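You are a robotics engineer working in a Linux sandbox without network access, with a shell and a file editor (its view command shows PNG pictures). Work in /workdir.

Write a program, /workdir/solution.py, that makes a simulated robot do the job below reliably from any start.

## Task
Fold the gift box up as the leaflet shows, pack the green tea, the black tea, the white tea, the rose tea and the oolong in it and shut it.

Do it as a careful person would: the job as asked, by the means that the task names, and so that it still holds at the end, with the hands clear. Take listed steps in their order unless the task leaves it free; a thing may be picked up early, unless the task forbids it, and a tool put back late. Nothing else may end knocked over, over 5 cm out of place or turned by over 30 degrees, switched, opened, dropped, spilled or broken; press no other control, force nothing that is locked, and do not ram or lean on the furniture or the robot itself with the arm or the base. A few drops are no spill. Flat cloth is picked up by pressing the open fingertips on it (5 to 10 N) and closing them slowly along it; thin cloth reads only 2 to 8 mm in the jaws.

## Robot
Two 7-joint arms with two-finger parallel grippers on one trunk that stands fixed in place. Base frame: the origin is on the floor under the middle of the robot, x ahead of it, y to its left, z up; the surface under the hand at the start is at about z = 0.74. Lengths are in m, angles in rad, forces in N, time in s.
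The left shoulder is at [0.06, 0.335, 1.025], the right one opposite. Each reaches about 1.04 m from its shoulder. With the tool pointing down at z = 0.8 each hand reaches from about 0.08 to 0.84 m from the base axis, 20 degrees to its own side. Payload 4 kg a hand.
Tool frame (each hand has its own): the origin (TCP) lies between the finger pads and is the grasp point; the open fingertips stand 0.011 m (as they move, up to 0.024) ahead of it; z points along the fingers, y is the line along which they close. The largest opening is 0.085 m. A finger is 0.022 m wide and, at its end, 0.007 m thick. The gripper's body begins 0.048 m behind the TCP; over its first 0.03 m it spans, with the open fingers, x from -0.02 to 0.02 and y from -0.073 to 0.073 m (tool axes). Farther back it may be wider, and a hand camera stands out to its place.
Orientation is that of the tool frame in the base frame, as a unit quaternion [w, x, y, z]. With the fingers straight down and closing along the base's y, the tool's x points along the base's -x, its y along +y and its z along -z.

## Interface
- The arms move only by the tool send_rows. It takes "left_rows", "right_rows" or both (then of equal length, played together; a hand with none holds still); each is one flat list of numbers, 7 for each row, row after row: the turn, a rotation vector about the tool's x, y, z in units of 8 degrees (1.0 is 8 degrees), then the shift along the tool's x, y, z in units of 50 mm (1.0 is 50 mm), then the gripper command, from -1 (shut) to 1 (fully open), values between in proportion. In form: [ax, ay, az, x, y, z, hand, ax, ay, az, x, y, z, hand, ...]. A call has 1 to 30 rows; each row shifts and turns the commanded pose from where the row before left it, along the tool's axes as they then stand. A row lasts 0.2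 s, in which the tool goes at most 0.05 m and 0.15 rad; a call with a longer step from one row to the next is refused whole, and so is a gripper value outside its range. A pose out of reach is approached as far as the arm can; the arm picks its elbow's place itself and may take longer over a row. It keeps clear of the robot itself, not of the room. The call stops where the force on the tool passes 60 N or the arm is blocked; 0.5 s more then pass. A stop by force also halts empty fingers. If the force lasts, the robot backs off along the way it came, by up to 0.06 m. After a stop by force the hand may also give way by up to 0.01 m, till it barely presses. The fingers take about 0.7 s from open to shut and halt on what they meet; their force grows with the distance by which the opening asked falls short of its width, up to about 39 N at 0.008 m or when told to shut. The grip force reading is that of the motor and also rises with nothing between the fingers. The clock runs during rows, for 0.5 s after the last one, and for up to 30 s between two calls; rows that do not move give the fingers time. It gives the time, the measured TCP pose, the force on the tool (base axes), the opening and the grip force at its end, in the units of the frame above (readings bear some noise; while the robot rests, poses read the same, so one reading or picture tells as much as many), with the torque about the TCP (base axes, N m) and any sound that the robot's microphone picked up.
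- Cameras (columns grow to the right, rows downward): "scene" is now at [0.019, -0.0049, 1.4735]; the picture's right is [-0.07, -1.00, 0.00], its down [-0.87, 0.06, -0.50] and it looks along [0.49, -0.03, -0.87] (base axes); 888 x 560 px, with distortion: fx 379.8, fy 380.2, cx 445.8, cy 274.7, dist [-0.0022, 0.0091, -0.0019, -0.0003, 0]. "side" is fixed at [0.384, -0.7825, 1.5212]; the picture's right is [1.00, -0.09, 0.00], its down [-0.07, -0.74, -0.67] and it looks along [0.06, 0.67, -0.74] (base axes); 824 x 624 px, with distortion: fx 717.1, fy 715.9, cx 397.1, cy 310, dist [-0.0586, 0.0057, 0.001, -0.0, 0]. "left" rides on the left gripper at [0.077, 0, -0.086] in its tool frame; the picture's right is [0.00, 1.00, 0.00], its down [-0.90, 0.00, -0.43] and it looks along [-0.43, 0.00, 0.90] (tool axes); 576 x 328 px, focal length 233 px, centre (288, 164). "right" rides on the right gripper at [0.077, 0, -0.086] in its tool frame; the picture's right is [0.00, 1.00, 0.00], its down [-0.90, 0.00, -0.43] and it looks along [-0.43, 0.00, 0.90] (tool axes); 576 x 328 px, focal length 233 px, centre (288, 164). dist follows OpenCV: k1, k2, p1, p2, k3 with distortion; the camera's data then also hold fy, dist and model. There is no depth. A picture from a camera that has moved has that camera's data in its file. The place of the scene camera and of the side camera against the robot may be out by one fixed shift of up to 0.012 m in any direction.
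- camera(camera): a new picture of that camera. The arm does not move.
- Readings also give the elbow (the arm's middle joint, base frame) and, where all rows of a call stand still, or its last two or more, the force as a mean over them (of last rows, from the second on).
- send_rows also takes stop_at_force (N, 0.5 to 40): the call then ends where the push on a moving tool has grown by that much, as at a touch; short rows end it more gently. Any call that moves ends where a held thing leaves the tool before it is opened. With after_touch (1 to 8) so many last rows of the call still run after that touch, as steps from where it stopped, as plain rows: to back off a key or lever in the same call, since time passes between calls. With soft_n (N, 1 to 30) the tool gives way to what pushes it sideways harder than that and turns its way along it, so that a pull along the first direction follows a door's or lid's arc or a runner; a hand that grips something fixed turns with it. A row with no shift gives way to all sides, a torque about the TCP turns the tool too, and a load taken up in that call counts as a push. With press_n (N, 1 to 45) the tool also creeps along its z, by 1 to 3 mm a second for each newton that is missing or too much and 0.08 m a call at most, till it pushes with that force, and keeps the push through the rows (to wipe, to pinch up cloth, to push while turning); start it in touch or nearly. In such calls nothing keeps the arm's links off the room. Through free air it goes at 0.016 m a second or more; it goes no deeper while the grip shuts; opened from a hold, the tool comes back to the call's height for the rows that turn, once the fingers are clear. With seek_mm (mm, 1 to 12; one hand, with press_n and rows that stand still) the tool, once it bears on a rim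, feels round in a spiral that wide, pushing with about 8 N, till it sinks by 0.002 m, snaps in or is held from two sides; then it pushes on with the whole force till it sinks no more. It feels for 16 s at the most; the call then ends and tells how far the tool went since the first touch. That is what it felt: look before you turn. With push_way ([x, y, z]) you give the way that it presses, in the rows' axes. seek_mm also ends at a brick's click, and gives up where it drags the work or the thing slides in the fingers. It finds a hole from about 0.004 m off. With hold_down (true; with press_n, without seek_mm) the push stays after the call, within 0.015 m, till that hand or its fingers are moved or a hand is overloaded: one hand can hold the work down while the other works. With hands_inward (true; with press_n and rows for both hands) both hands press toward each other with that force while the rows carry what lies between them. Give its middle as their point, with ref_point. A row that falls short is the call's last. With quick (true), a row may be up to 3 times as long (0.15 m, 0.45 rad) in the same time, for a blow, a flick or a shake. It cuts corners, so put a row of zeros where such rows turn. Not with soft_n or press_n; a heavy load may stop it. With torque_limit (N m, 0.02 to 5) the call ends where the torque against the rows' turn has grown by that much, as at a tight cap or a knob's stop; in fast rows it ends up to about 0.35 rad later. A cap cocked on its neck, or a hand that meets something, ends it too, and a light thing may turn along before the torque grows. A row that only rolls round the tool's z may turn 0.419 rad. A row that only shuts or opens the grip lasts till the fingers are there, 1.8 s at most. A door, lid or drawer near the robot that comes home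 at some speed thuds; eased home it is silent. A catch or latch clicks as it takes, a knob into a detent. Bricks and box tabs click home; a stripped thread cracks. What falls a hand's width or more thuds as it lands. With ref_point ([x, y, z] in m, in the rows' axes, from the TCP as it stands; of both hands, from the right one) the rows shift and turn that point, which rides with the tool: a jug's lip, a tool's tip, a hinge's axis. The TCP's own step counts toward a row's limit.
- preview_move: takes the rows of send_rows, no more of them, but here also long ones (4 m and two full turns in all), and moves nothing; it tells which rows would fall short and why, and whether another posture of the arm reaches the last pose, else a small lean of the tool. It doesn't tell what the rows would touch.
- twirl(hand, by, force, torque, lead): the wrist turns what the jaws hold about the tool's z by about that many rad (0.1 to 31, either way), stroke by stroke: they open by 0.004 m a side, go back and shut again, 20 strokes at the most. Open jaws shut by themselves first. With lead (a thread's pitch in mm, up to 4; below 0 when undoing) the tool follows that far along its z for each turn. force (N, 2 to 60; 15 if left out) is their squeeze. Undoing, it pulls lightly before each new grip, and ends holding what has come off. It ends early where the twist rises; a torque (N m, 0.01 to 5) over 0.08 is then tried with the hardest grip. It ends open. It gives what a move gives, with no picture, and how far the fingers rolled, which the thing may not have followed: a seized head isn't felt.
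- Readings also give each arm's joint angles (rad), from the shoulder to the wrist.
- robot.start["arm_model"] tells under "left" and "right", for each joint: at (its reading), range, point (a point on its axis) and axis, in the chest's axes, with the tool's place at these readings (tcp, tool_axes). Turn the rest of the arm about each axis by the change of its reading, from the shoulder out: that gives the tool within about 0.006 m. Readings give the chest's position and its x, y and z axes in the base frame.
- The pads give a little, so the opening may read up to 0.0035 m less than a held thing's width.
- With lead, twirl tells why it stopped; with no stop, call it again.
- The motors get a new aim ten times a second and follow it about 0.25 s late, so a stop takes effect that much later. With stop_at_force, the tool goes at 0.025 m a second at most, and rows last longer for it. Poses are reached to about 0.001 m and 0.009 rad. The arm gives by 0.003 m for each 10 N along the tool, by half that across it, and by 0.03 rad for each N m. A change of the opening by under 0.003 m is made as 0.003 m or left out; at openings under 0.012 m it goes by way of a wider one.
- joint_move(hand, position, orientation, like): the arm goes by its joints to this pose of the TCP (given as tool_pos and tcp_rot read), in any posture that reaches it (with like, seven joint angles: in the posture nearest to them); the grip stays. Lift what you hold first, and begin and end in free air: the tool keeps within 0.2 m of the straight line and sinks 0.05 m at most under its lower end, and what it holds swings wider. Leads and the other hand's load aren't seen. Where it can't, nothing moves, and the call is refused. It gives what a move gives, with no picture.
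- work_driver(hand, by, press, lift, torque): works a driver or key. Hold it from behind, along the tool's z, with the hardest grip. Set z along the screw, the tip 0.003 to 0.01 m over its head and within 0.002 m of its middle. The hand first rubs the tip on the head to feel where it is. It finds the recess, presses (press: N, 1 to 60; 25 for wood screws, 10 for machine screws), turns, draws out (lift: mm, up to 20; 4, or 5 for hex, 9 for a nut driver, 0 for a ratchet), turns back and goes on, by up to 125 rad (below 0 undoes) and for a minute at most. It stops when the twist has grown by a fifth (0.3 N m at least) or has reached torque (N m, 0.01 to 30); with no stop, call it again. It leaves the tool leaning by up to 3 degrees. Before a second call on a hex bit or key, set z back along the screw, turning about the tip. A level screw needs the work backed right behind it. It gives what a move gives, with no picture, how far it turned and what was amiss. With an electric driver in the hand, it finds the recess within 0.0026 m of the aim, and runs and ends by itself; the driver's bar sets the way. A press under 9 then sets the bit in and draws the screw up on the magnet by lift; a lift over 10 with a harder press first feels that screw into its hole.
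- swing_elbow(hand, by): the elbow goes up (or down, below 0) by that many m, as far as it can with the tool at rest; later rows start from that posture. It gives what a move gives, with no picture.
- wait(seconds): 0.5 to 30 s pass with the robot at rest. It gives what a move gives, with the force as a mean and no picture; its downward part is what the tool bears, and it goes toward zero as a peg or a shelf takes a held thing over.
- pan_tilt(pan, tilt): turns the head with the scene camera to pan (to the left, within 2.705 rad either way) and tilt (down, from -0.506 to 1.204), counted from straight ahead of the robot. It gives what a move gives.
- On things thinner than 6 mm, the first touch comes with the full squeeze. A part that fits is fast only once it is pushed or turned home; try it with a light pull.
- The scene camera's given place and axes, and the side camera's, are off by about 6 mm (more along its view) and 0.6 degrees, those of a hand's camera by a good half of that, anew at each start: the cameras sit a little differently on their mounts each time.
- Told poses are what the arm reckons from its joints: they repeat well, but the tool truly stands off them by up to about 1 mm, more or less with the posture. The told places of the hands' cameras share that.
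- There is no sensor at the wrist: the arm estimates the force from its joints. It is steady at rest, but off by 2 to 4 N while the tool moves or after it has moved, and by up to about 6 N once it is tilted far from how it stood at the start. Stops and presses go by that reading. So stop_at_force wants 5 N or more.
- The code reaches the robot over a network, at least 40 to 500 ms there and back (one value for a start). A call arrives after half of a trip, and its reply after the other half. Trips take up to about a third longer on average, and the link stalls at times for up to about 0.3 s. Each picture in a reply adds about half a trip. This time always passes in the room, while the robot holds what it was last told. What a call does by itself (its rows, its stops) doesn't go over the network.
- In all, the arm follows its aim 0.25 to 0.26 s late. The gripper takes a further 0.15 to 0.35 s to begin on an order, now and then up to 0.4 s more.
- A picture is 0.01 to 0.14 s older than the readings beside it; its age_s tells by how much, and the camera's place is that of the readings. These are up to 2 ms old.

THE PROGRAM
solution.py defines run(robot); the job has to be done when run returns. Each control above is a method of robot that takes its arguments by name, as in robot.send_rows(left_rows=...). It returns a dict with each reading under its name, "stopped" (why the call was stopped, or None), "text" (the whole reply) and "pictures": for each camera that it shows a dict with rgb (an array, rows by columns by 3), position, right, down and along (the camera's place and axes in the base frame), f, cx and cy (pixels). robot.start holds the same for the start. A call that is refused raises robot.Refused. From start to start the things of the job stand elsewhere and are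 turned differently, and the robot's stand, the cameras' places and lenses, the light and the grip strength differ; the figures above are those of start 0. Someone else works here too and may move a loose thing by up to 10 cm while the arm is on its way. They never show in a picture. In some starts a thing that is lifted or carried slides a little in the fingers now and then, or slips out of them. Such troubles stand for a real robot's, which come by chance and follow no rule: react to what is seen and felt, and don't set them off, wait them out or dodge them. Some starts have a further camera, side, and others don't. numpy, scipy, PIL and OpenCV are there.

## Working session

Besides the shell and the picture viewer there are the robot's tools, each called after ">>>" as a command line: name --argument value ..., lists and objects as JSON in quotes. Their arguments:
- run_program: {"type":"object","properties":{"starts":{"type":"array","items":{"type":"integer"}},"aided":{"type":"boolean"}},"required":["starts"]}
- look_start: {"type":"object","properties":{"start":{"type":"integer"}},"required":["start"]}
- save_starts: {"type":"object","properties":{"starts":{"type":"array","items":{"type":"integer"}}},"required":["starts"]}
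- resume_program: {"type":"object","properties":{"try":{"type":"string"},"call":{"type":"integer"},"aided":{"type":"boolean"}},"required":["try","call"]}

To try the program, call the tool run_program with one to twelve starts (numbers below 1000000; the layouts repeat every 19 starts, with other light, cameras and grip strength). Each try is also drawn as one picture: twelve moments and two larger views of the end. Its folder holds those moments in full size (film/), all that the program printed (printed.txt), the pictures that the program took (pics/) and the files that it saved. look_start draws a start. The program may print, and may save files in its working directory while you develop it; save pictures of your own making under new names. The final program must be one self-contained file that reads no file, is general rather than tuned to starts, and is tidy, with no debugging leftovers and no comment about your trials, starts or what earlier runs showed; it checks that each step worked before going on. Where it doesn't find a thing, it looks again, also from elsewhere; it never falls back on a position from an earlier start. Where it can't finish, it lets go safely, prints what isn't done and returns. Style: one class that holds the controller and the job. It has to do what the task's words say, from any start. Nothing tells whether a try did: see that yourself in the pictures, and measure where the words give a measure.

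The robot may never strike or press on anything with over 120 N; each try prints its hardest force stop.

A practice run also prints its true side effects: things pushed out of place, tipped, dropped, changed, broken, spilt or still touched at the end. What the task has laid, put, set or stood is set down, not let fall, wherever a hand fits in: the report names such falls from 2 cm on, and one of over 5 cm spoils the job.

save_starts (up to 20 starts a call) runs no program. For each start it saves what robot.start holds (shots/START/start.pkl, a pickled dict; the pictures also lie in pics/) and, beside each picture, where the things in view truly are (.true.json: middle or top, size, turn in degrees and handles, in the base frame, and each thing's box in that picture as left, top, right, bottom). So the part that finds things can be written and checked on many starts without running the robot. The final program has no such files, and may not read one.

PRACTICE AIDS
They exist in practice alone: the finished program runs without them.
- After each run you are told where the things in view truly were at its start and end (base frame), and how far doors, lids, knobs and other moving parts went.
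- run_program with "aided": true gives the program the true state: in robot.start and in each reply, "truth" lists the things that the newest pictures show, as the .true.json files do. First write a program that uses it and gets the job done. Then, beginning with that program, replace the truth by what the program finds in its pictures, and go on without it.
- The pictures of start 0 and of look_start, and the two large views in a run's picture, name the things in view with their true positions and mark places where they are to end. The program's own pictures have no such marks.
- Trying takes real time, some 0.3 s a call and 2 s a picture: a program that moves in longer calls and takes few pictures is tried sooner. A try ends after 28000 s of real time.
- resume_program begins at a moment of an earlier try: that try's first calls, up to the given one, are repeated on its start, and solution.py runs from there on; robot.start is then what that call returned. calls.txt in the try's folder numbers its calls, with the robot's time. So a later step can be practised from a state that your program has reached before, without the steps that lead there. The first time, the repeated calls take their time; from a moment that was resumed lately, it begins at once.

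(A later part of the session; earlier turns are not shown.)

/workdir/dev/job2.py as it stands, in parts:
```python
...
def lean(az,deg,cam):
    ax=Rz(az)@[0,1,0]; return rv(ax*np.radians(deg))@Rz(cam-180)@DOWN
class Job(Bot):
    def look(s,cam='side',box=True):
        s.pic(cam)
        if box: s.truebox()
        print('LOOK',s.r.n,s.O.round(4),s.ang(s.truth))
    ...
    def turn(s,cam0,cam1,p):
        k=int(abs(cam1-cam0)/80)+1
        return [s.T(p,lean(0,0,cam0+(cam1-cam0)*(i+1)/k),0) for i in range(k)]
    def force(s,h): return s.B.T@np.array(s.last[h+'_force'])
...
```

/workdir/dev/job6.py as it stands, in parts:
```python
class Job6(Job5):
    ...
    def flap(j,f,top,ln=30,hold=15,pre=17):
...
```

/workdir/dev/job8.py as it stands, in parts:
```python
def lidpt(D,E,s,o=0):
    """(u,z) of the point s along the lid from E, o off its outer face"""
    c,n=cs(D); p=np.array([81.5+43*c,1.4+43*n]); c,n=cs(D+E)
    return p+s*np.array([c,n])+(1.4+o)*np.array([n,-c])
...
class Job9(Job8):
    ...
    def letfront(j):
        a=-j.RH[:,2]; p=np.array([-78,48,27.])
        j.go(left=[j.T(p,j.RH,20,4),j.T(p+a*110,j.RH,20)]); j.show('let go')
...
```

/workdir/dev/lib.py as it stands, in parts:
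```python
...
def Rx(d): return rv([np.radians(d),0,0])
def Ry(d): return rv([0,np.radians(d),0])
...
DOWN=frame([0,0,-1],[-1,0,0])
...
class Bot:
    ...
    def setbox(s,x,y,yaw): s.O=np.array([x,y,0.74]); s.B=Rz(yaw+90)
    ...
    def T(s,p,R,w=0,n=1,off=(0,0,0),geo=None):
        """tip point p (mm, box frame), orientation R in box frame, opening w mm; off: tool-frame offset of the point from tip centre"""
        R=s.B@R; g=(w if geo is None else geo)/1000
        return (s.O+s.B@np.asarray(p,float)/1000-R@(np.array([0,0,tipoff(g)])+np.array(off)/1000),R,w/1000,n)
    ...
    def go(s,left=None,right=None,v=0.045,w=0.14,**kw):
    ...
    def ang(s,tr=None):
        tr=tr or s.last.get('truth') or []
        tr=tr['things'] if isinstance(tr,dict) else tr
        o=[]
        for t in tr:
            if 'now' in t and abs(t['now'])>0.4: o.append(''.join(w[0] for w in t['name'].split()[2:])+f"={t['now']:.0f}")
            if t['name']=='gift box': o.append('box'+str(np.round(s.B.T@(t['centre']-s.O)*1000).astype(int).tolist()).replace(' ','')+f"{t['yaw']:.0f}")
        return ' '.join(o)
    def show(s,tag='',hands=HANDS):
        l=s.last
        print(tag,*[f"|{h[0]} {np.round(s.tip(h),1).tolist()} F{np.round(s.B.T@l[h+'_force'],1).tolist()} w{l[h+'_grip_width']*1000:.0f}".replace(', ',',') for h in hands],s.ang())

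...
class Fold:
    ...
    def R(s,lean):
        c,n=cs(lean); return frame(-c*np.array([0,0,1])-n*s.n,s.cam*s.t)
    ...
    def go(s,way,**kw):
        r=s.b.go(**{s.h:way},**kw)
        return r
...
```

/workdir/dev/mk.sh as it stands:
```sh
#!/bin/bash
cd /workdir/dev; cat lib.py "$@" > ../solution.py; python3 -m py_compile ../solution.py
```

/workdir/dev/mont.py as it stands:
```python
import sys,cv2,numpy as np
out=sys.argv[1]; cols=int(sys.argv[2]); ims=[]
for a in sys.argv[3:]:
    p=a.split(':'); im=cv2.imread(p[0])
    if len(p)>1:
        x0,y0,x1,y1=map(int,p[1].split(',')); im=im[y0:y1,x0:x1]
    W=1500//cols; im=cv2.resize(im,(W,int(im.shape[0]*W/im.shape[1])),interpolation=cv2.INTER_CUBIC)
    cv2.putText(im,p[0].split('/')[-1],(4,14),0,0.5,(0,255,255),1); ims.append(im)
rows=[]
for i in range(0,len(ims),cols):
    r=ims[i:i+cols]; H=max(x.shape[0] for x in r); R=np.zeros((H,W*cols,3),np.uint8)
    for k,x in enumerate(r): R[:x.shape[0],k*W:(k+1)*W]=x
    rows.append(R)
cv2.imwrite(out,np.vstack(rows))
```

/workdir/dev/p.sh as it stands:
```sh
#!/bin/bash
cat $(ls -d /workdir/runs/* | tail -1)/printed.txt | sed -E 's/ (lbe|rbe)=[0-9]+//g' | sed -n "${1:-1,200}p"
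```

>>> resume_program --try "053_start12" --call 189 --aided true

```text
start 12: the program ran to its end; ended at 361 s after 37 calls; force stops 2, the hardest at 84 N; side effects: gb box lid is still touched; picture: runs/056_start12/film.png
truly, at the start (base frame, m): gift box middle [0.471, -0.014, 0.741], turned -84.0 degrees; green tea middle [0.501, 0.21, 0.748], turned 168.0 degrees; gift box inside top [0.473, -0.014, 0.743], turned -84.0 degrees; black tea middle [0.411, 0.303, 0.748], turned -75.0 degrees; white tea middle [0.583, 0.335, 0.748], turned 116.0 degrees; rose tea middle [0.588, -0.208, 0.748], turned -134.0 degrees; oolong middle [0.475, -0.318, 0.748], turned -174.0 degrees; gift box right side middle [0.482, -0.126, 0.741], turned to 0.0 degrees (shut 90.0, open 0.0); gift box right back ear middle [0.584, -0.116, 0.741], turned to 0.0 degrees (shut 90.0, open 0.0); gift box right front ear middle [0.378, -0.137, 0.741], turned to -0.0 degrees (shut 90.0, open 0.0); gift box back wall middle [0.574, -0.004, 0.741], turned to -0.0 degrees (shut 90.0, open 0.0); gift box right lid wing middle [0.685, -0.097, 0.741], turned to 0.0 degrees (shut 90.0, open 0.0); gift box front wall middle [0.368, -0.024, 0.741], turned to -0.0 degrees (shut 90.0, open 0.0); gift box left side middle [0.46, 0.099, 0.741], turned to 0.0 degrees (shut 90.0, open 0.0); gift box wall top middle [0.344, -0.027, 0.741], turned to -0.0 degrees (shut 90.0, open 0.0); gift box lid middle [0.671, 0.006, 0.741], turned to 0.0 degrees (shut 90.0, open 0.0)
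truly, at the end (base frame, m): gift box middle [0.328, -0.034, 0.742], turned -87.0 degrees; green tea middle [0.501, 0.21, 0.748], turned 168.0 degrees; black tea middle [0.411, 0.303, 0.748], turned -75.0 degrees; white tea middle [0.583, 0.335, 0.748], turned 116.0 degrees; rose tea middle [0.588, -0.208, 0.748], turned -134.0 degrees; oolong middle [0.475, -0.318, 0.748], turned -174.0 degrees; gift box lid flap middle [0.286, -0.036, 0.866], turned to 87.0 degrees (shut 90.0, open 0.0); gift box lid middle [0.357, -0.032, 0.832], turned to 62.7 degrees (shut 90.0, open 0.0); gift box left lid wing middle [0.341, 0.054, 0.821], turned to 88.3 degrees (shut 90.0, open 0.0); gift box right lid wing middle [0.35, -0.121, 0.821], turned to 87.2 degrees (shut 90.0, open 0.0); gift box left side middle [0.323, 0.058, 0.763], turned to 89.7 degrees (shut 90.0, open 0.0); gift box wall top middle [0.249, -0.038, 0.784], turned to 94.2 degrees (shut 90.0, open 0.0); gift box left front ear middle [0.247, 0.026, 0.762], turned to 89.5 degrees (shut 90.0, open 0.0); gift box inner wall middle [0.254, -0.038, 0.762], turned to 84.9 degrees (shut 90.0, open 0.0); gift box front wall middle [0.246, -0.038, 0.762], turned to 89.4 degrees (shut 90.0, open 0.0); gift box right side middle [0.333, -0.125, 0.764], turned to 89.7 degrees (shut 90.0, open 0.0)
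truly, parts that move: gift box right side turns from 90 (shut) to 0 (open) degrees: 0 at the start, 0 to 89.7 on the way, 89.7 at the end; gift box right back ear turns from 90 (shut) to 0 (open) degrees: 0 at the start, 0 to 92 on the way, 92 at the end; gift box right front ear turns from 90 (shut) to 0 (open) degrees: -0 at the start, -0 to -0 on the way, -0 at the end; gift box back wall turns from 90 (shut) to 0 (open) degrees: -0 at the start, -0.1 to 0.4 on the way, 0.4 at the end; gift box right lid wing turns from 90 (shut) to 0 (open) degrees: 0 at the start, 0 to 87.4 on the way, 87.2 at the end; gift box front wall turns from 90 (shut) to 0 (open) degrees: -0 at the start, -0 to 90.6 on the way, 89.4 at the end; gift box left side turns from 90 (shut) to 0 (open) degrees: 0 at the start, 0 to 89.7 on the way, 89.7 at the end; gift box wall top turns from 90 (shut) to 0 (open) degrees: -0 at the start, -0 to 95.4 on the way, 94.2 at the end
-90 lf=95 wt=88 iw=92 fw=90 l=18 ls=89 llw=88 rlw=86 lbe=92
E 30 |r [18.2,0.3,162.0] F[2.6,0.0,0.2] w0 box[0,-1,3]-90 lf=95 wt=88 iw=92 fw=90 l=30 ls=89 llw=88 rlw=86 lbe=92
E 45 |r [-10.5,-0.1,142.2] F[2.4,-0.4,0.2] w0 box[0,0,3]-90 lf=95 wt=88 iw=92 fw=90 l=44 ls=89 llw=89 rlw=86 lbe=92
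E 55 |r [-26.8,-0.2,124.2] F[3.7,-1.3,0.9] w0 box[-1,-1,2]-90 lf=94 wt=88 iw=92 fw=90 l=54 ls=89 llw=107 rlw=86 lbe=92
E 62 |r [-36.6,0.1,111.0] F[2.6,-1.1,3.2] w0 box[0,-1,2]-90 lf=94 wt=88 iw=92 fw=90 l=61 ls=89 llw=120 rlw=87 rs=89
LOOK 24 [ 0.368 -0.035  0.74 ] box[0,-1,2]-90 lf=94 wt=88 iw=92 fw=90 l=61 ls=89 llw=120 rlw=87 rs=89
let go |l [-78.1,118.8,112.3] F[0.4,-2.3,0.9] w20 |r [-36.8,0.1,110.6] F[0.9,-1.0,1.6] w0 box[-5,-6,2]-97 lf=94 l=61 wt=88 llw=88 iw=92 rlw=87 fw=89 ls=89 rs=89
E 68 |r [-43.9,-0.3,97.3] F[2.0,-1.7,1.4] w0 box[-6,-6,2]-96 lf=94 l=67 wt=88 iw=92 fw=89 llw=88 rlw=87 ls=89 rs=89
E 73 |r [-48.7,-0.8,86.7] F[2.7,-0.3,1.6] w0 box[-7,-6,1]-96 lf=94 l=72 wt=88 iw=92 fw=89 llw=88 rlw=87 ls=89 rs=89
E 77 |r [-52.1,-0.4,76.9] F[3.0,-1.3,1.8] w0 box[-8,-6,2]-96 lf=94 l=76 wt=88 iw=92 fw=89 llw=88 rlw=87 ls=89 rs=89
E 81 |r [-52.1,-0.3,74.9] F[3.6,-4.1,17.4] w0 box[-8,-6,1]-96 lf=94 l=76 wt=88 iw=92 fw=89 llw=88 rlw=87 ls=89 rs=89
E 85 |r [-51.0,-0.4,73.5] F[5.9,-8.9,37.1] w0 box[-8,-6,2]-96 lf=91 l=80 wt=94 iw=86 fw=89 llw=88 rlw=87 ls=89 rs=89
E 88 |r [-49.0,-0.5,72.8] F[7.9,-11.8,51.6] w0 box[-8,-6,1]-96 lf=88 l=82 wt=95 iw=85 fw=89 llw=88 rlw=87 ls=90 rs=90
  STOP stopped in row 1 (right hand): the force on the tool passed its limit at 68 N (the readings are from after the stop); the commanded pose is now the me
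E 91 |r [-49.0,0.0,73.6] F[1.1,-2.0,5.0] w0 box[-10,-6,1]-96 lf=87 l=82 wt=94 iw=85 fw=89 llw=88 rlw=87 ls=90 rs=90
  STOP stopped in row 1 (right hand): the force on the tool passed its limit at 84 N (the readings are from after the stop); the commanded pose is now the me
E 95 |r [-47.9,0.1,73.2] F[0.5,-1.8,4.6] w0 box[-10,-6,1]-96 lf=87 l=82 wt=95 iw=85 fw=89 llw=88 rlw=87 ls=90 rs=90
LOOK 34 [ 0.368 -0.035  0.74 ] box[-10,-6,1]-96 lf=87 l=82 wt=95 iw=85 fw=89 llw=88 rlw=87 ls=90 rs=90
off |l [-78.4,118.4,112.0] F[0.1,-2.5,1.0] w20 |r [-50.3,0.2,128.9] F[0.7,-0.8,-0.2] w0 box[-40,1,2]-87 lf=87 l=63 llw=88 rlw=87 ls=90 wt=94 iw=85 fw=89 rs=90
LOOK 36 [ 0.328 -0.034  0.74 ] box[0,0,2]-87 lf=87 l=63 llw=88 rlw=87 ls=90 wt=94 lfe=90 iw=85 fw=89
LOOK 37 [ 0.328 -0.034  0.74 ] box[0,0,2]-87 lf=87 l=63 llw=88 rlw=87 ls=90 wt=94 lfe=90 iw=85 fw=89
```

```bash
cd /workdir; dev/p.sh | sed -E 's/ (iw|wt|fw)=[0-9]+//g'; ls runs/056*/pics
```

```text
LOOK 1 [ 0.368 -0.037  0.74 ] box[0,0,2]-90 rlw=86 ls=89 llw=88 lf=94 rs=89
holding |l [-78.2,47.0,28.0] F[0.4,-2.5,1.1] w10 |r [201.1,-173.5,129.6] F[1.2,0.1,1.2] w0 box[0,1,2]-90 ls=89 rlw=86 rs=89
grip |l [-78.3,46.9,27.9] F[0.4,-2.1,1.2] w10 |r [277.3,-0.8,12.3] F[2.2,-0.4,0.3] w3 box[0,1,2]-90 lf=90 ls=89 rlw=86 llw=88
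raised |l [-78.2,47.2,27.9] F[-1.1,-2.4,2.0] w10 |r [180.5,0.1,173.1] F[2.1,1.4,1.4] w3 box[0,1,3]-90 lf=87 l=13 ls=89 rlw=86 llw=88
LOOK 5 [ 0.368 -0.037  0.74 ] box[0,1,3]-90 lf=87 l=13 ls=89 rlw=86 llw=88
released |l [-77.6,47.5,27.9] F[-0.7,-2.6,2.8] w10 |r [283.8,0.6,170.5] F[1.3,-0.2,1.4] w0 box[0,1,2]-90 ls=89 lf=89 rs=89 l=-1 rlw=86
LOOK 7 [ 0.368 -0.036  0.74 ] box[0,0,2]-90 ls=89 lf=89 rs=89 l=-1 rlw=86
behind |r [263.3,-1.9,79.4] F[6.3,-1.6,1.9] w0 box[-4,1,2]-90 lf=99 ls=89 l=3 rlw=86 llw=88
D 45 |r [229.4,-0.8,119.0] F[3.5,-0.3,2.2] w0 box[-2,0,2]-90 lf=95 ls=89 l=9 llw=88 rlw=86
D 60 |r [187.9,-0.4,150.8] F[1.3,-1.6,0.9] w0 box[0,0,2]-90 lf=95 l=11 ls=89 llw=88 rlw=86
D 75 |r [141.5,-0.7,170.9] F[0.8,-0.4,0.6] w0 box[0,0,3]-90 lf=95 l=11 ls=89 llw=88 rlw=86
D 90 |r [89.3,-0.9,177.9] F[0.8,-0.6,-0.5] w0 box[0,0,3]-90 lf=95 l=10 ls=89 rlw=86 llw=88
D 100 |r [55.3,-0.7,174.8] F[1.0,-1.5,0.8] w0 box[0,0,4]-90 lf=95 l=14 ls=89 rlw=86 llw=88
D 108 |r [27.6,-1.1,168.8] F[2.6,0.0,-0.2] w0 box[0,0,3]-90 lf=95 l=25 ls=89 rlw=86 llw=88
held |r [28.1,-1.2,169.1] F[2.2,0.2,0.5] w0 box[0,0,3]-90 lf=95 l=25 ls=89 rlw=86 llw=88
rest |r [260.7,-0.9,77.6] F[1.4,-2.3,2.4] w0 box[0,1,2]-90 ls=89 lf=95 l=10 rlw=86 llw=88
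LOOK 17 [ 0.368 -0.035  0.74 ] box[0,0,2]-90 ls=89 lf=95 l=10 rlw=86 llw=88
up |r [89.6,0.3,177.7] F[1.9,0.1,0.9] w0 box[0,0,2]-90 lf=95 l=16 ls=89 llw=88 rlw=86
E 15 |r [52.7,0.4,173.6] F[0.9,-1.0,0.0] w0 box[0,0,2]-90 lf=95 l=18 ls=89 llw=88 rlw=86
E 30 |r [18.2,0.3,162.0] F[2.6,0.0,0.2] w0 box[0,-1,3]-90 lf=95 l=30 ls=89 llw=88 rlw=86
E 45 |r [-10.5,-0.1,142.2] F[2.4,-0.4,0.2] w0 box[0,0,3]-90 lf=95 l=44 ls=89 llw=89 rlw=86
E 55 |r [-26.8,-0.2,124.2] F[3.7,-1.3,0.9] w0 box[-1,-1,2]-90 lf=94 l=54 ls=89 llw=107 rlw=86
E 62 |r [-36.6,0.1,111.0] F[2.6,-1.1,3.2] w0 box[0,-1,2]-90 lf=94 l=61 ls=89 llw=120 rlw=87 rs=89
LOOK 24 [ 0.368 -0.035  0.74 ] box[0,-1,2]-90 lf=94 l=61 ls=89 llw=120 rlw=87 rs=89
let go |l [-78.1,118.8,112.3] F[0.4,-2.3,0.9] w20 |r [-36.8,0.1,110.6] F[0.9,-1.0,1.6] w0 box[-5,-6,2]-97 lf=94 l=61 llw=88 rlw=87 ls=89 rs=89
E 68 |r [-43.9,-0.3,97.3] F[2.0,-1.7,1.4] w0 box[-6,-6,2]-96 lf=94 l=67 llw=88 rlw=87 ls=89 rs=89
E 73 |r [-48.7,-0.8,86.7] F[2.7,-0.3,1.6] w0 box[-7,-6,1]-96 lf=94 l=72 llw=88 rlw=87 ls=89 rs=89
E 77 |r [-52.1,-0.4,76.9] F[3.0,-1.3,1.8] w0 box[-8,-6,2]-96 lf=94 l=76 llw=88 rlw=87 ls=89 rs=89
E 81 |r [-52.1,-0.3,74.9] F[3.6,-4.1,17.4] w0 box[-8,-6,1]-96 lf=94 l=76 llw=88 rlw=87 ls=89 rs=89
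E 85 |r [-51.0,-0.4,73.5] F[5.9,-8.9,37.1] w0 box[-8,-6,2]-96 lf=91 l=80 llw=88 rlw=87 ls=89 rs=89
E 88 |r [-49.0,-0.5,72.8] F[7.9,-11.8,51.6] w0 box[-8,-6,1]-96 lf=88 l=82 llw=88 rlw=87 ls=90 rs=90
  STOP stopped in row 1 (right hand): the force on the tool passed its limit at 68 N (the readings are from after the stop); the commanded pose is now the me
E 91 |r [-49.0,0.0,73.6] F[1.1,-2.0,5.0] w0 box[-10,-6,1]-96 lf=87 l=82 llw=88 rlw=87 ls=90 rs=90
  STOP stopped in row 1 (right hand): the force on the tool passed its limit at 84 N (the readings are from after the stop); the commanded pose is now the me
E 95 |r [-47.9,0.1,73.2] F[0.5,-1.8,4.6] w0 box[-10,-6,1]-96 lf=87 l=82 llw=88 rlw=87 ls=90 rs=90
LOOK 34 [ 0.368 -0.035  0.74 ] box[-10,-6,1]-96 lf=87 l=82 llw=88 rlw=87 ls=90 rs=90
off |l [-78.4,118.4,112.0] F[0.1,-2.5,1.0] w20 |r [-50.3,0.2,128.9] F[0.7,-0.8,-0.2] w0 box[-40,1,2]-87 lf=87 l=63 llw=88 rlw=87 ls=90 rs=90
LOOK 36 [ 0.328 -0.034  0.74 ] box[0,0,2]-87 lf=87 l=63 llw=88 rlw=87 ls=90 lfe=90
LOOK 37 [ 0.328 -0.034  0.74 ] box[0,0,2]-87 lf=87 l=63 llw=88 rlw=87 ls=90 lfe=90
233_side.json
233_side.png
238_side.json
238_side.png
240_side.json
240_side.png
251_side.json
251_side.png
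258_side.json
258_side.png
268_side.json
268_side.png
270_right.json
270_right.png
271_left.json
271_left.png
```

```bash
cd /workdir; R=runs/056_start12/pics; python3 dev/mont.py /tmp/m.png 2 $R/251_side.png:200,180,620,480 $R/258_side.png:200,180,620,480 $R/268_side.png:200,180,620,480 $R/270_right.png $R/271_left.png runs/056_start12/film/11*
```

```text
(no output)
```

View /tmp/m.png

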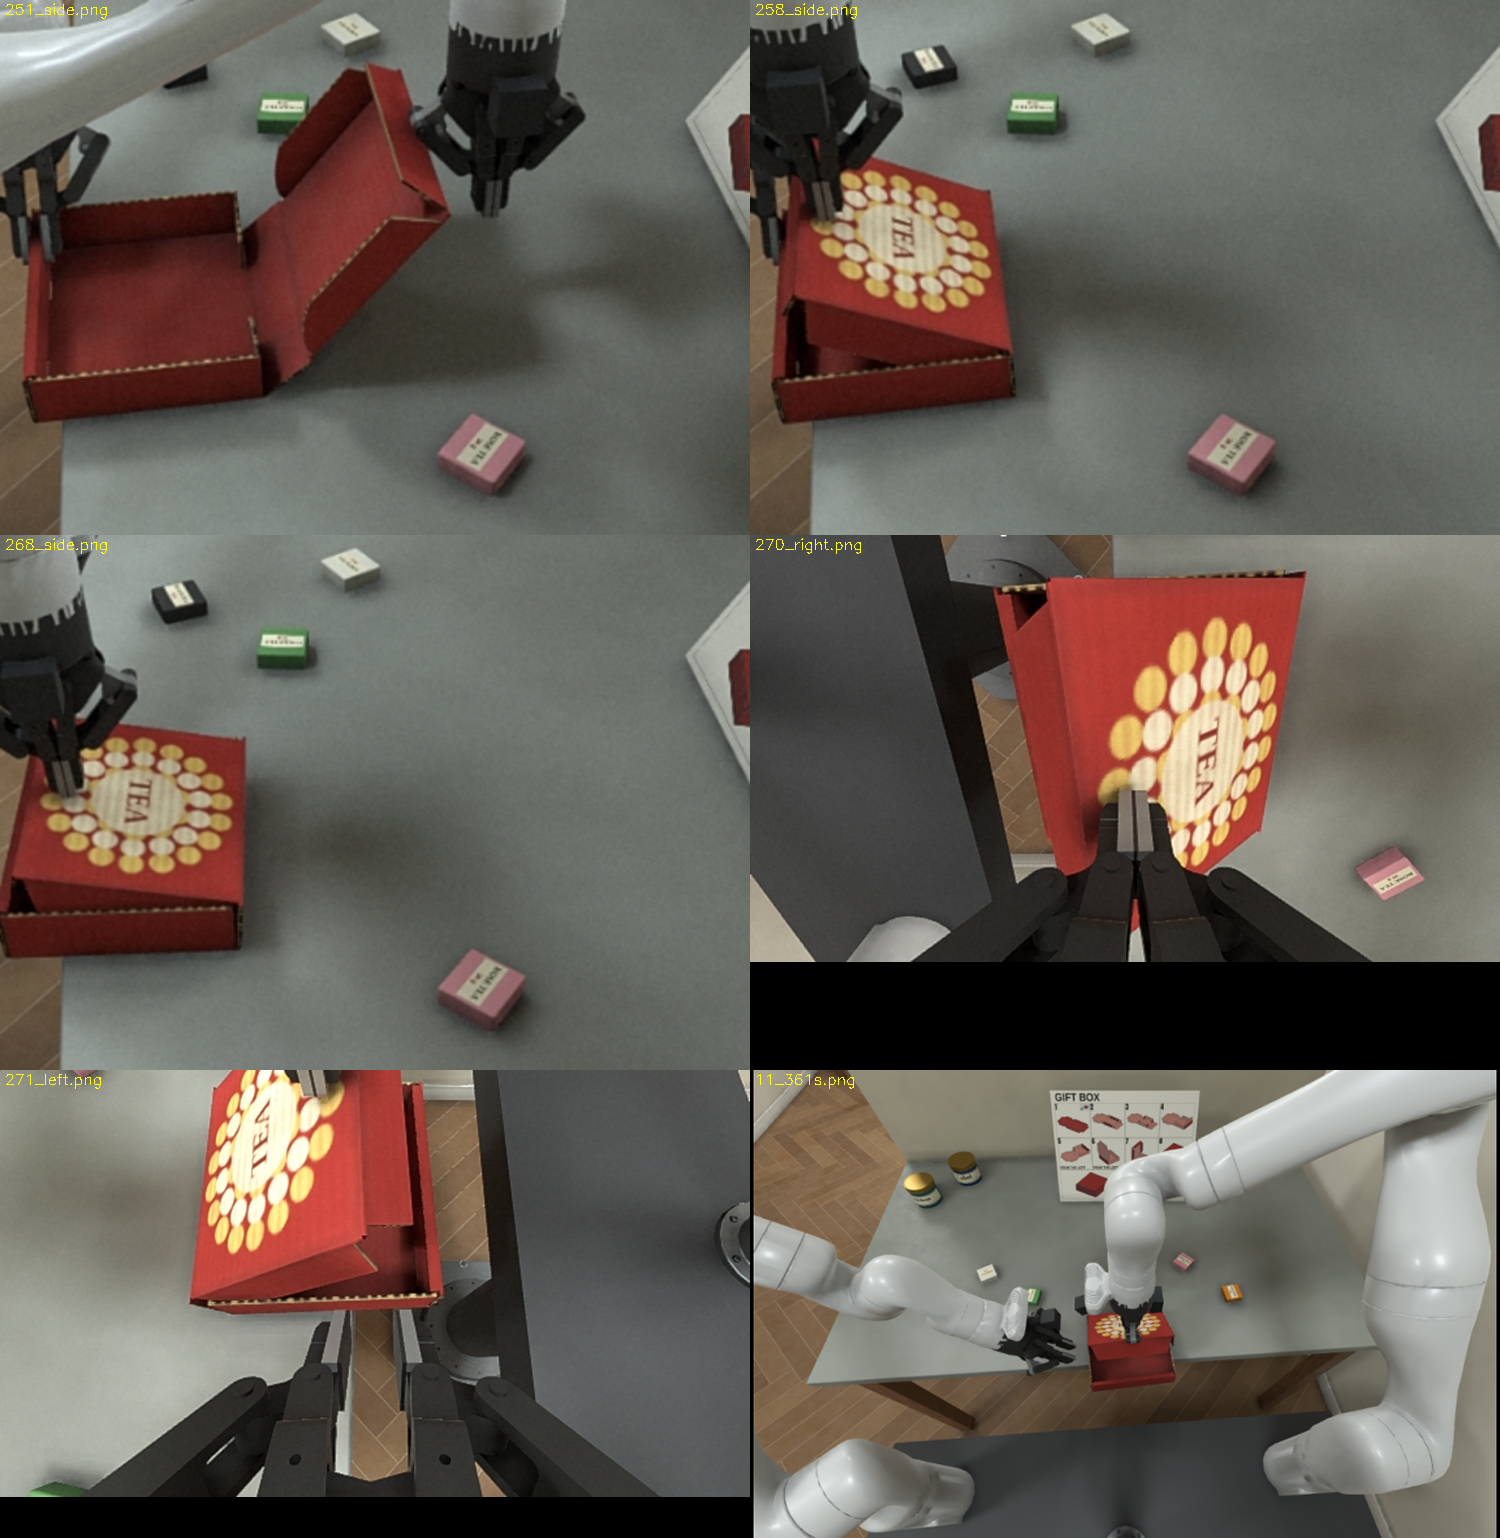

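```bash
cd /workdir
sed -n 200,208p runs/056*/calls.txt; python3 - <<'E'
s=open('dev/lib.py').read()
s=s.replace("""            if t['name']=='gift box': o.append""","""            if t['name']=='gift box lid' and abs(t['centre'][2]-0.741)>0.003:
                bx=[x for x in tr if x['name']=='gift box']; c=s.B.T@(np.array(t['centre'])-(bx[0]['centre'] if bx else s.O))*1000; E=np.radians(t['now'])
                o.append('D=%.0f'%np.degrees(np.arctan2((t['centre'][2]-0.7414)*1000,c[0]-81.5)-np.arctan2(76.7*np.sin(E),43+76.7*np.cos(E))))
            if t['name']=='gift box': o.append""")
open('dev/lib.py','w').write(s)
E
cat >> dev/job8.py <<'E'
class Job10(Job9):
    def close(j):
        RG=Rx(-20)@Ry(-15)@DOWN; R=Rx(15)@DOWN; v=-35
        j.go(left=j.turn(270,180,[-80,150,130]),right=[j.T([290,-30,170],lean(0,0,90))]+j.turn(90,180,[290,-30,170])); j.look()
        g=np.array([-69.5,40,49.5])-RG@[-11,0,0]
        j.go(left=[j.T(g+[0,0,30],RG),j.T(g+[0,0,4],RG),j.T(g+[0,0,4],RG)]); j.show('over')
        j.go(left=[j.T(g+[0,0,-8],RG,n=3)]); j.show('guide')
        def sh(D,gap=0): q=lidpt(D,0,155); return j.T([q[0]+11+gap,v,q[1]-22],R)
        def on(D,E,s=128,n=1): q=lidpt(D,E,s); return j.T(np.array([q[0],v,q[1]+1])-R@[11,0,0],R,0,n)
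        j.go(right=[sh(25,15)]+[sh(D) for D in (30,40,50,60,70,80,88)]); j.show('up')
        for E in (15,30,45,55,62,68,73,77,81,85):
            j.go(right=[on(88,E-3),on(88,E+2)]); j.show(f'E {E}')
            if E in (62,77): j.look(box=False)
            if j.force('right')[2]>12: break
        j.go(left=[j.T(g+[0,0,2],RG,n=2),j.T(g+[-15,20,50],RG)]); j.show('guide off'); j.look('left',box=False)
        for E in (88,91,94,97,100):
            j.go(right=[on(90,E,n=2)]); j.show(f'E {E}',('right',))
            if j.force('right')[2]>25: break
        j.look('left',box=False)
        for E in (88,84,78): j.go(right=[on(90,E,n=2)]); j.show(f'E {E}',('right',))
        j.look('left',box=False); j.look(box=False)
def run(robot):
    j=Job10(robot); j.look(); j.RH=lean(90,40,270); j.w['left']=0.005
    j.go(right=[j.T([300,-100,200],lean(0,0,90))])
    j.setbox(0.43,-0.04,-90); j.go(left=[j.T([-78,48,27],j.RH,5,4)],v=0.02); j.letfront(); j.look(); j.close()
E
dev/mk.sh job2.py job3.py job5.py job6.py job8.py
```

```text
200 334.2 s send_rows
201 335.3 s send_rows
202 336.3 s send_rows
203 337.2 s send_rows
204 340.8 s send_rows
205 343.1 s send_rows
206 343.2 s camera
207 345.7 s send_rows
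208 346.7 s send_rows
```

```bash
cd /workdir; python3 - <<'E'
s=open('dev/job8.py').read()
s=s.replace("right=[j.T([290,-30,170],lean(0,0,90))]+j.turn(90,180,[290,-30,170])","right=j.turn(90,180,[200,-190,190])")
s=s.replace("j.go(right=[j.T([300,-100,200],lean(0,0,90))])","j.go(right=[j.T([290,0,85],lean(0,0,90)),j.T([290,-190,190],lean(0,0,90))])")
s=s.replace("j.go(right=[sh(25,15)]+","j.go(right=[j.T([290,-130,120],R),sh(25,15)]+")
open('dev/job8.py','w').write(s)
E
dev/mk.sh job2.py job3.py job5.py job6.py job8.py
```

```text
(no output)
```

>>> resume_program --try "056_start12" --call 205 --aided true

```text
start 12: the program ran to its end; ended at 379 s after 35 calls; force stops 0; side effects: gb box lid is still touched; picture: runs/057_start12/film.png
truly, at the start (base frame, m): gift box middle [0.471, -0.014, 0.741], turned -84.0 degrees; green tea middle [0.501, 0.21, 0.748], turned 168.0 degrees; gift box inside top [0.473, -0.014, 0.743], turned -84.0 degrees; black tea middle [0.411, 0.303, 0.748], turned -75.0 degrees; white tea middle [0.583, 0.335, 0.748], turned 116.0 degrees; rose tea middle [0.588, -0.208, 0.748], turned -134.0 degrees; oolong middle [0.475, -0.318, 0.748], turned -174.0 degrees; gift box right side middle [0.482, -0.126, 0.741], turned to 0.0 degrees (shut 90.0, open 0.0); gift box right back ear middle [0.584, -0.116, 0.741], turned to 0.0 degrees (shut 90.0, open 0.0); gift box right front ear middle [0.378, -0.137, 0.741], turned to -0.0 degrees (shut 90.0, open 0.0); gift box back wall middle [0.574, -0.004, 0.741], turned to -0.0 degrees (shut 90.0, open 0.0); gift box right lid wing middle [0.685, -0.097, 0.741], turned to 0.0 degrees (shut 90.0, open 0.0); gift box front wall middle [0.368, -0.024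, 0.741], turned to -0.0 degrees (shut 90.0, open 0.0); gift box left side middle [0.46, 0.099, 0.741], turned to 0.0 degrees (shut 90.0, open 0.0); gift box wall top middle [0.344, -0.027, 0.741], turned to -0.0 degrees (shut 90.0, open 0.0); gift box lid middle [0.671, 0.006, 0.741], turned to 0.0 degrees (shut 90.0, open 0.0)
truly, at the end (base frame, m): gift box middle [0.43, -0.04, 0.741], turned -91.0 degrees; green tea middle [0.501, 0.21, 0.748], turned 168.0 degrees; black tea middle [0.411, 0.303, 0.748], turned -75.0 degrees; white tea middle [0.583, 0.335, 0.748], turned 116.0 degrees; rose tea middle [0.588, -0.208, 0.748], turned -134.0 degrees; oolong middle [0.475, -0.318, 0.748], turned -174.0 degrees; gift box lid flap middle [0.362, -0.039, 0.799], turned to 92.2 degrees (shut 90.0, open 0.0); gift box lid middle [0.439, -0.04, 0.8], turned to 82.4 degrees (shut 90.0, open 0.0); gift box right lid wing middle [0.431, -0.128, 0.785], turned to 87.2 degrees (shut 90.0, open 0.0); gift box wall top middle [0.351, -0.038, 0.785], turned to 87.7 degrees (shut 90.0, open 0.0); gift box inner wall middle [0.355, -0.038, 0.764], turned to 91.3 degrees (shut 90.0, open 0.0); gift box right side middle [0.428, -0.132, 0.763], turned to 89.4 degrees (shut 90.0, open 0.0); gift box front wall middle [0.348, -0.038, 0.763], turned to 89.3 degrees (shut 90.0, open 0.0); gift box left lid wing middle [0.435, 0.047, 0.785], turned to 88.4 degrees (shut 90.0, open 0.0); gift box back wall middle [0.513, -0.042, 0.763], turned to 85.8 degrees (shut 90.0, open 0.0); gift box left side middle [0.432, 0.052, 0.763], turned to 89.4 degrees (shut 90.0, open 0.0)
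truly, parts that move: gift box right side turns from 90 (shut) to 0 (open) degrees: 0 at the start, 0 to 89.4 on the way, 89.4 at the end; gift box right back ear turns from 90 (shut) to 0 (open) degrees: 0 at the start, 0 to 92 on the way, 89.2 at the end; gift box right front ear turns from 90 (shut) to 0 (open) degrees: -0 at the start, -0 to -0 on the way, -0 at the end; gift box back wall turns from 90 (shut) to 0 (open) degrees: -0 at the start, -0.1 to 90.6 on the way, 85.8 at the end; gift box right lid wing turns from 90 (shut) to 0 (open) degrees: 0 at the start, 0 to 87.5 on the way, 87.2 at the end; gift box front wall turns from 90 (shut) to 0 (open) degrees: -0 at the start, -0 to 90.6 on the way, 89.3 at the end; gift box left side turns from 90 (shut) to 0 (open) degrees: 0 at the start, 0 to 89.4 on the way, 89.4 at the end; gift box wall top turns from 90 (shut) to 0 (open) degrees: -0 at the start, -0 to 88.7 on the way, 87.7 at the end
] F[2.1,-0.3,0.4] w0 box[0,-1,2]-90 wt=88 lf=94 fw=89 iw=91 l=67 D=91 rlw=87 llw=88 ls=89 rs=89
E 73 |l [-79.8,39.0,45.5] F[-0.2,2.1,14.9] w0 |r [-28.4,-34.3,84.4] F[4.8,-1.4,1.8] w0 box[0,-1,2]-90 lf=100 wt=88 fw=89 l=72 D=90 iw=91 rlw=87 llw=88 rs=89 ls=89
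E 77 |l [-79.7,39.0,45.5] F[0.0,1.9,14.9] w0 |r [-31.6,-34.3,75.6] F[2.9,-2.2,1.5] w0 box[0,-1,2]-90 lf=103 wt=88 l=76 D=91 fw=89 iw=91 rlw=87 llw=88 rs=89 ls=89
LOOK 20 [ 0.43  -0.038  0.74 ] box[0,-1,2]-90 lf=103 wt=88 l=76 D=91 fw=89 iw=91 rlw=87 llw=88 rs=89 ls=89
E 81 |l [-79.7,39.0,45.5] F[0.0,1.7,14.5] w0 |r [-32.8,-33.9,67.1] F[3.3,-0.5,1.9] w0 box[0,-1,2]-90 lf=105 wt=88 l=80 D=91 fw=89 iw=91 rlw=87 rs=89 llw=88 ls=89
E 85 |l [-79.7,39.0,45.5] F[0.0,1.6,14.9] w0 |r [-33.0,-33.7,59.1] F[4.1,0.0,3.5] w0 box[0,-1,2]-90 wt=88 lf=111 l=84 D=90 fw=89 iw=91 rlw=87 rs=89 llw=88 ls=89
guide off |l [-95.4,59.9,97.6] F[0.6,-2.5,0.6] w0 |r [-34.4,-34.4,57.9] F[1.8,-0.2,0.6] w0 box[0,-2,1]-91 l=84 D=91 lf=94 wt=88 rlw=87 iw=91 fw=89 rs=89 rbe=92 bw=91
LOOK 24 [ 0.43  -0.038  0.74 ] box[0,-2,1]-91 l=84 D=91 lf=94 wt=88 rlw=87 iw=91 fw=89 rs=89 rbe=92 bw=91 llw=88
E 88 |r [-35.6,-33.9,51.5] F[3.1,-0.6,0.2] w0 box[0,-2,1]-91 l=87 D=91 wt=88 lf=94 iw=91 rlw=87 fw=89 rs=89 rbe=92 bw=91 llw=88
E 91 |r [-35.7,-34.2,44.2] F[1.9,-1.3,1.0] w0 box[0,-2,1]-91 l=91 D=90 wt=88 lf=94 iw=91 rlw=87 fw=89 rs=89 rbe=92 bw=91 llw=88
E 94 |r [-35.5,-34.3,40.8] F[1.0,-3.5,8.9] w0 box[0,-2,1]-91 l=92 D=90 wt=88 lf=94 iw=91 fw=89 rlw=88 rs=89 rbe=92 bw=91 llw=88
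E 97 |r [-34.8,-34.3,40.3] F[0.0,-5.7,22.6] w0 box[0,-2,1]-91 l=93 D=89 wt=88 lf=93 iw=91 fw=89 rlw=88 rs=89 rbe=91 bw=90 llw=88
E 100 |r [-34.3,-34.4,40.4] F[-3.1,-9.0,36.9] w0 box[0,-2,1]-91 l=94 D=89 wt=88 lf=92 iw=91 fw=89 rlw=88 rs=89 rbe=89 bw=89 llw=88
LOOK 30 [ 0.43  -0.038  0.74 ] box[0,-2,1]-91 l=94 D=89 wt=88 lf=92 iw=91 fw=89 rlw=88 rs=89 rbe=89 bw=89 llw=88
E 88 |r [-35.8,-34.1,50.9] F[1.6,-1.5,-0.3] w0 box[0,-2,1]-91 l=90 D=88 wt=88 lf=92 iw=91 rlw=87 fw=89 rs=89 rbe=90 bw=88 llw=88
E 84 |r [-35.4,-34.4,60.0] F[1.3,-1.3,-0.5] w0 box[0,-2,1]-91 l=87 D=87 lf=92 wt=88 rlw=87 iw=91 fw=89 rs=89 rbe=90 llw=88 bw=87
E 78 |r [-32.9,-34.5,73.5] F[2.2,-1.3,-0.5] w0 box[0,-2,1]-91 lf=92 l=82 D=86 rlw=87 wt=88 iw=91 rs=89 fw=89 llw=88 rbe=89 bw=86
LOOK 34 [ 0.43  -0.038  0.74 ] box[0,-2,1]-91 lf=92 l=82 D=86 rlw=87 wt=88 iw=91 rs=89 fw=89 llw=88 rbe=89 bw=86
LOOK 35 [ 0.43  -0.038  0.74 ] box[0,-2,1]-91 lf=92 l=82 D=86 rlw=87 wt=88 iw=91 rs=89 fw=89 llw=88 rbe=89 bw=86
```

```bash
cd /workdir; dev/p.sh | sed -E 's/ (iw|wt|fw|ls|rs|lfe|rfe)=[0-9]+//g'; ls runs/057*/pics
```

```text
LOOK 1 [ 0.368 -0.035  0.74 ] box[0,0,2]-90 lf=95 l=10 D=42 rlw=86 llw=88
let go |l [-78.6,119.3,110.4] F[0.6,-1.7,2.4] w20 |r [227.1,-184.5,190.1] F[-0.2,-0.3,-0.2] w0 box[0,2,1]-90 rlw=86 lf=95 l=10 D=42 llw=88
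LOOK 5 [ 0.43  -0.038  0.74 ] box[0,0,1]-90 rlw=86 lf=95 l=10 D=42 llw=88
LOOK 7 [ 0.43  -0.038  0.74 ] box[0,0,1]-90 rlw=86 lf=95 l=10 D=42 llw=88
over |l [-80.3,39.6,51.2] F[1.6,-0.7,2.0] w0 |r [199.1,-189.6,190.0] F[2.7,-1.5,0.6] w0 box[0,0,1]-90 rlw=86 lf=95 bw=42
guide |l [-79.6,39.4,45.6] F[0.3,2.4,14.8] w0 |r [199.0,-189.5,190.3] F[2.6,-1.5,0.6] w0 box[0,0,2]-90 rlw=86 bw=42 lf=95
up |l [-79.7,39.4,45.6] F[-0.2,2.5,15.2] w0 |r [100.0,-34.8,177.1] F[1.5,-1.6,-1.1] w0 box[0,0,2]-90 lf=95 l=15 D=77 rlw=86 llw=88
E 15 |l [-79.8,39.3,45.5] F[-0.1,2.2,14.8] w0 |r [61.2,-34.4,169.6] F[2.8,-0.3,-0.9] w0 box[0,0,2]-90 lf=95 l=17 D=88 rlw=86 llw=88
E 30 |l [-80.0,39.2,45.6] F[-0.4,2.0,14.5] w0 |r [31.1,-34.3,157.1] F[2.4,-0.8,-0.8] w0 box[0,0,2]-90 lf=95 l=28 D=91 rlw=86 llw=88
E 45 |l [-79.9,39.2,45.5] F[-0.2,2.2,14.9] w0 |r [4.0,-34.5,136.8] F[3.6,-2.0,-0.8] w0 box[0,-1,2]-90 lf=95 l=44 D=91 rlw=86 llw=88
E 55 |l [-79.8,39.1,45.5] F[0.0,2.1,14.8] w0 |r [-11.1,-34.4,119.3] F[3.5,-1.1,-0.6] w0 box[0,-1,2]-90 lf=94 l=54 D=91 rlw=86 llw=88
E 62 |l [-79.7,39.1,45.5] F[0.0,1.9,14.5] w0 |r [-19.7,-34.0,106.2] F[2.4,-0.6,1.3] w0 box[0,-1,2]-90 lf=94 l=62 D=90 rlw=87 llw=88
LOOK 16 [ 0.43  -0.038  0.74 ] box[0,-1,2]-90 lf=94 l=62 D=90 rlw=87 llw=88
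E 68 |l [-79.6,39.0,45.6] F[0.2,1.9,14.8] w0 |r [-24.9,-33.9,94.5] F[2.1,-0.3,0.4] w0 box[0,-1,2]-90 lf=94 l=67 D=91 rlw=87 llw=88
E 73 |l [-79.8,39.0,45.5] F[-0.2,2.1,14.9] w0 |r [-28.4,-34.3,84.4] F[4.8,-1.4,1.8] w0 box[0,-1,2]-90 lf=100 l=72 D=90 rlw=87 llw=88
E 77 |l [-79.7,39.0,45.5] F[0.0,1.9,14.9] w0 |r [-31.6,-34.3,75.6] F[2.9,-2.2,1.5] w0 box[0,-1,2]-90 lf=103 l=76 D=91 rlw=87 llw=88
LOOK 20 [ 0.43  -0.038  0.74 ] box[0,-1,2]-90 lf=103 l=76 D=91 rlw=87 llw=88
E 81 |l [-79.7,39.0,45.5] F[0.0,1.7,14.5] w0 |r [-32.8,-33.9,67.1] F[3.3,-0.5,1.9] w0 box[0,-1,2]-90 lf=105 l=80 D=91 rlw=87 llw=88
E 85 |l [-79.7,39.0,45.5] F[0.0,1.6,14.9] w0 |r [-33.0,-33.7,59.1] F[4.1,0.0,3.5] w0 box[0,-1,2]-90 lf=111 l=84 D=90 rlw=87 llw=88
guide off |l [-95.4,59.9,97.6] F[0.6,-2.5,0.6] w0 |r [-34.4,-34.4,57.9] F[1.8,-0.2,0.6] w0 box[0,-2,1]-91 l=84 D=91 lf=94 rlw=87 bw=91
LOOK 24 [ 0.43  -0.038  0.74 ] box[0,-2,1]-91 l=84 D=91 lf=94 rlw=87 bw=91 llw=88
E 88 |r [-35.6,-33.9,51.5] F[3.1,-0.6,0.2] w0 box[0,-2,1]-91 l=87 D=91 lf=94 rlw=87 bw=91 llw=88
E 91 |r [-35.7,-34.2,44.2] F[1.9,-1.3,1.0] w0 box[0,-2,1]-91 l=91 D=90 lf=94 rlw=87 bw=91 llw=88
E 94 |r [-35.5,-34.3,40.8] F[1.0,-3.5,8.9] w0 box[0,-2,1]-91 l=92 D=90 lf=94 rlw=88 bw=91 llw=88
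E 97 |r [-34.8,-34.3,40.3] F[0.0,-5.7,22.6] w0 box[0,-2,1]-91 l=93 D=89 lf=93 rlw=88 bw=90 llw=88
E 100 |r [-34.3,-34.4,40.4] F[-3.1,-9.0,36.9] w0 box[0,-2,1]-91 l=94 D=89 lf=92 rlw=88 bw=89 llw=88
LOOK 30 [ 0.43  -0.038  0.74 ] box[0,-2,1]-91 l=94 D=89 lf=92 rlw=88 bw=89 llw=88
E 88 |r [-35.8,-34.1,50.9] F[1.6,-1.5,-0.3] w0 box[0,-2,1]-91 l=90 D=88 lf=92 rlw=87 bw=88 llw=88
E 84 |r [-35.4,-34.4,60.0] F[1.3,-1.3,-0.5] w0 box[0,-2,1]-91 l=87 D=87 lf=92 rlw=87 llw=88 bw=87
E 78 |r [-32.9,-34.5,73.5] F[2.2,-1.3,-0.5] w0 box[0,-2,1]-91 lf=92 l=82 D=86 rlw=87 llw=88 bw=86
LOOK 34 [ 0.43  -0.038  0.74 ] box[0,-2,1]-91 lf=92 l=82 D=86 rlw=87 llw=88 bw=86
LOOK 35 [ 0.43  -0.038  0.74 ] box[0,-2,1]-91 lf=92 l=82 D=86 rlw=87 llw=88 bw=86
252_side.json
252_side.png
256_side.json
256_side.png
258_side.json
258_side.png
268_side.json
268_side.png
272_side.json
272_side.png
276_left.json
276_left.png
282_left.json
282_left.png
286_left.json
286_left.png
287_side.json
287_side.png
```

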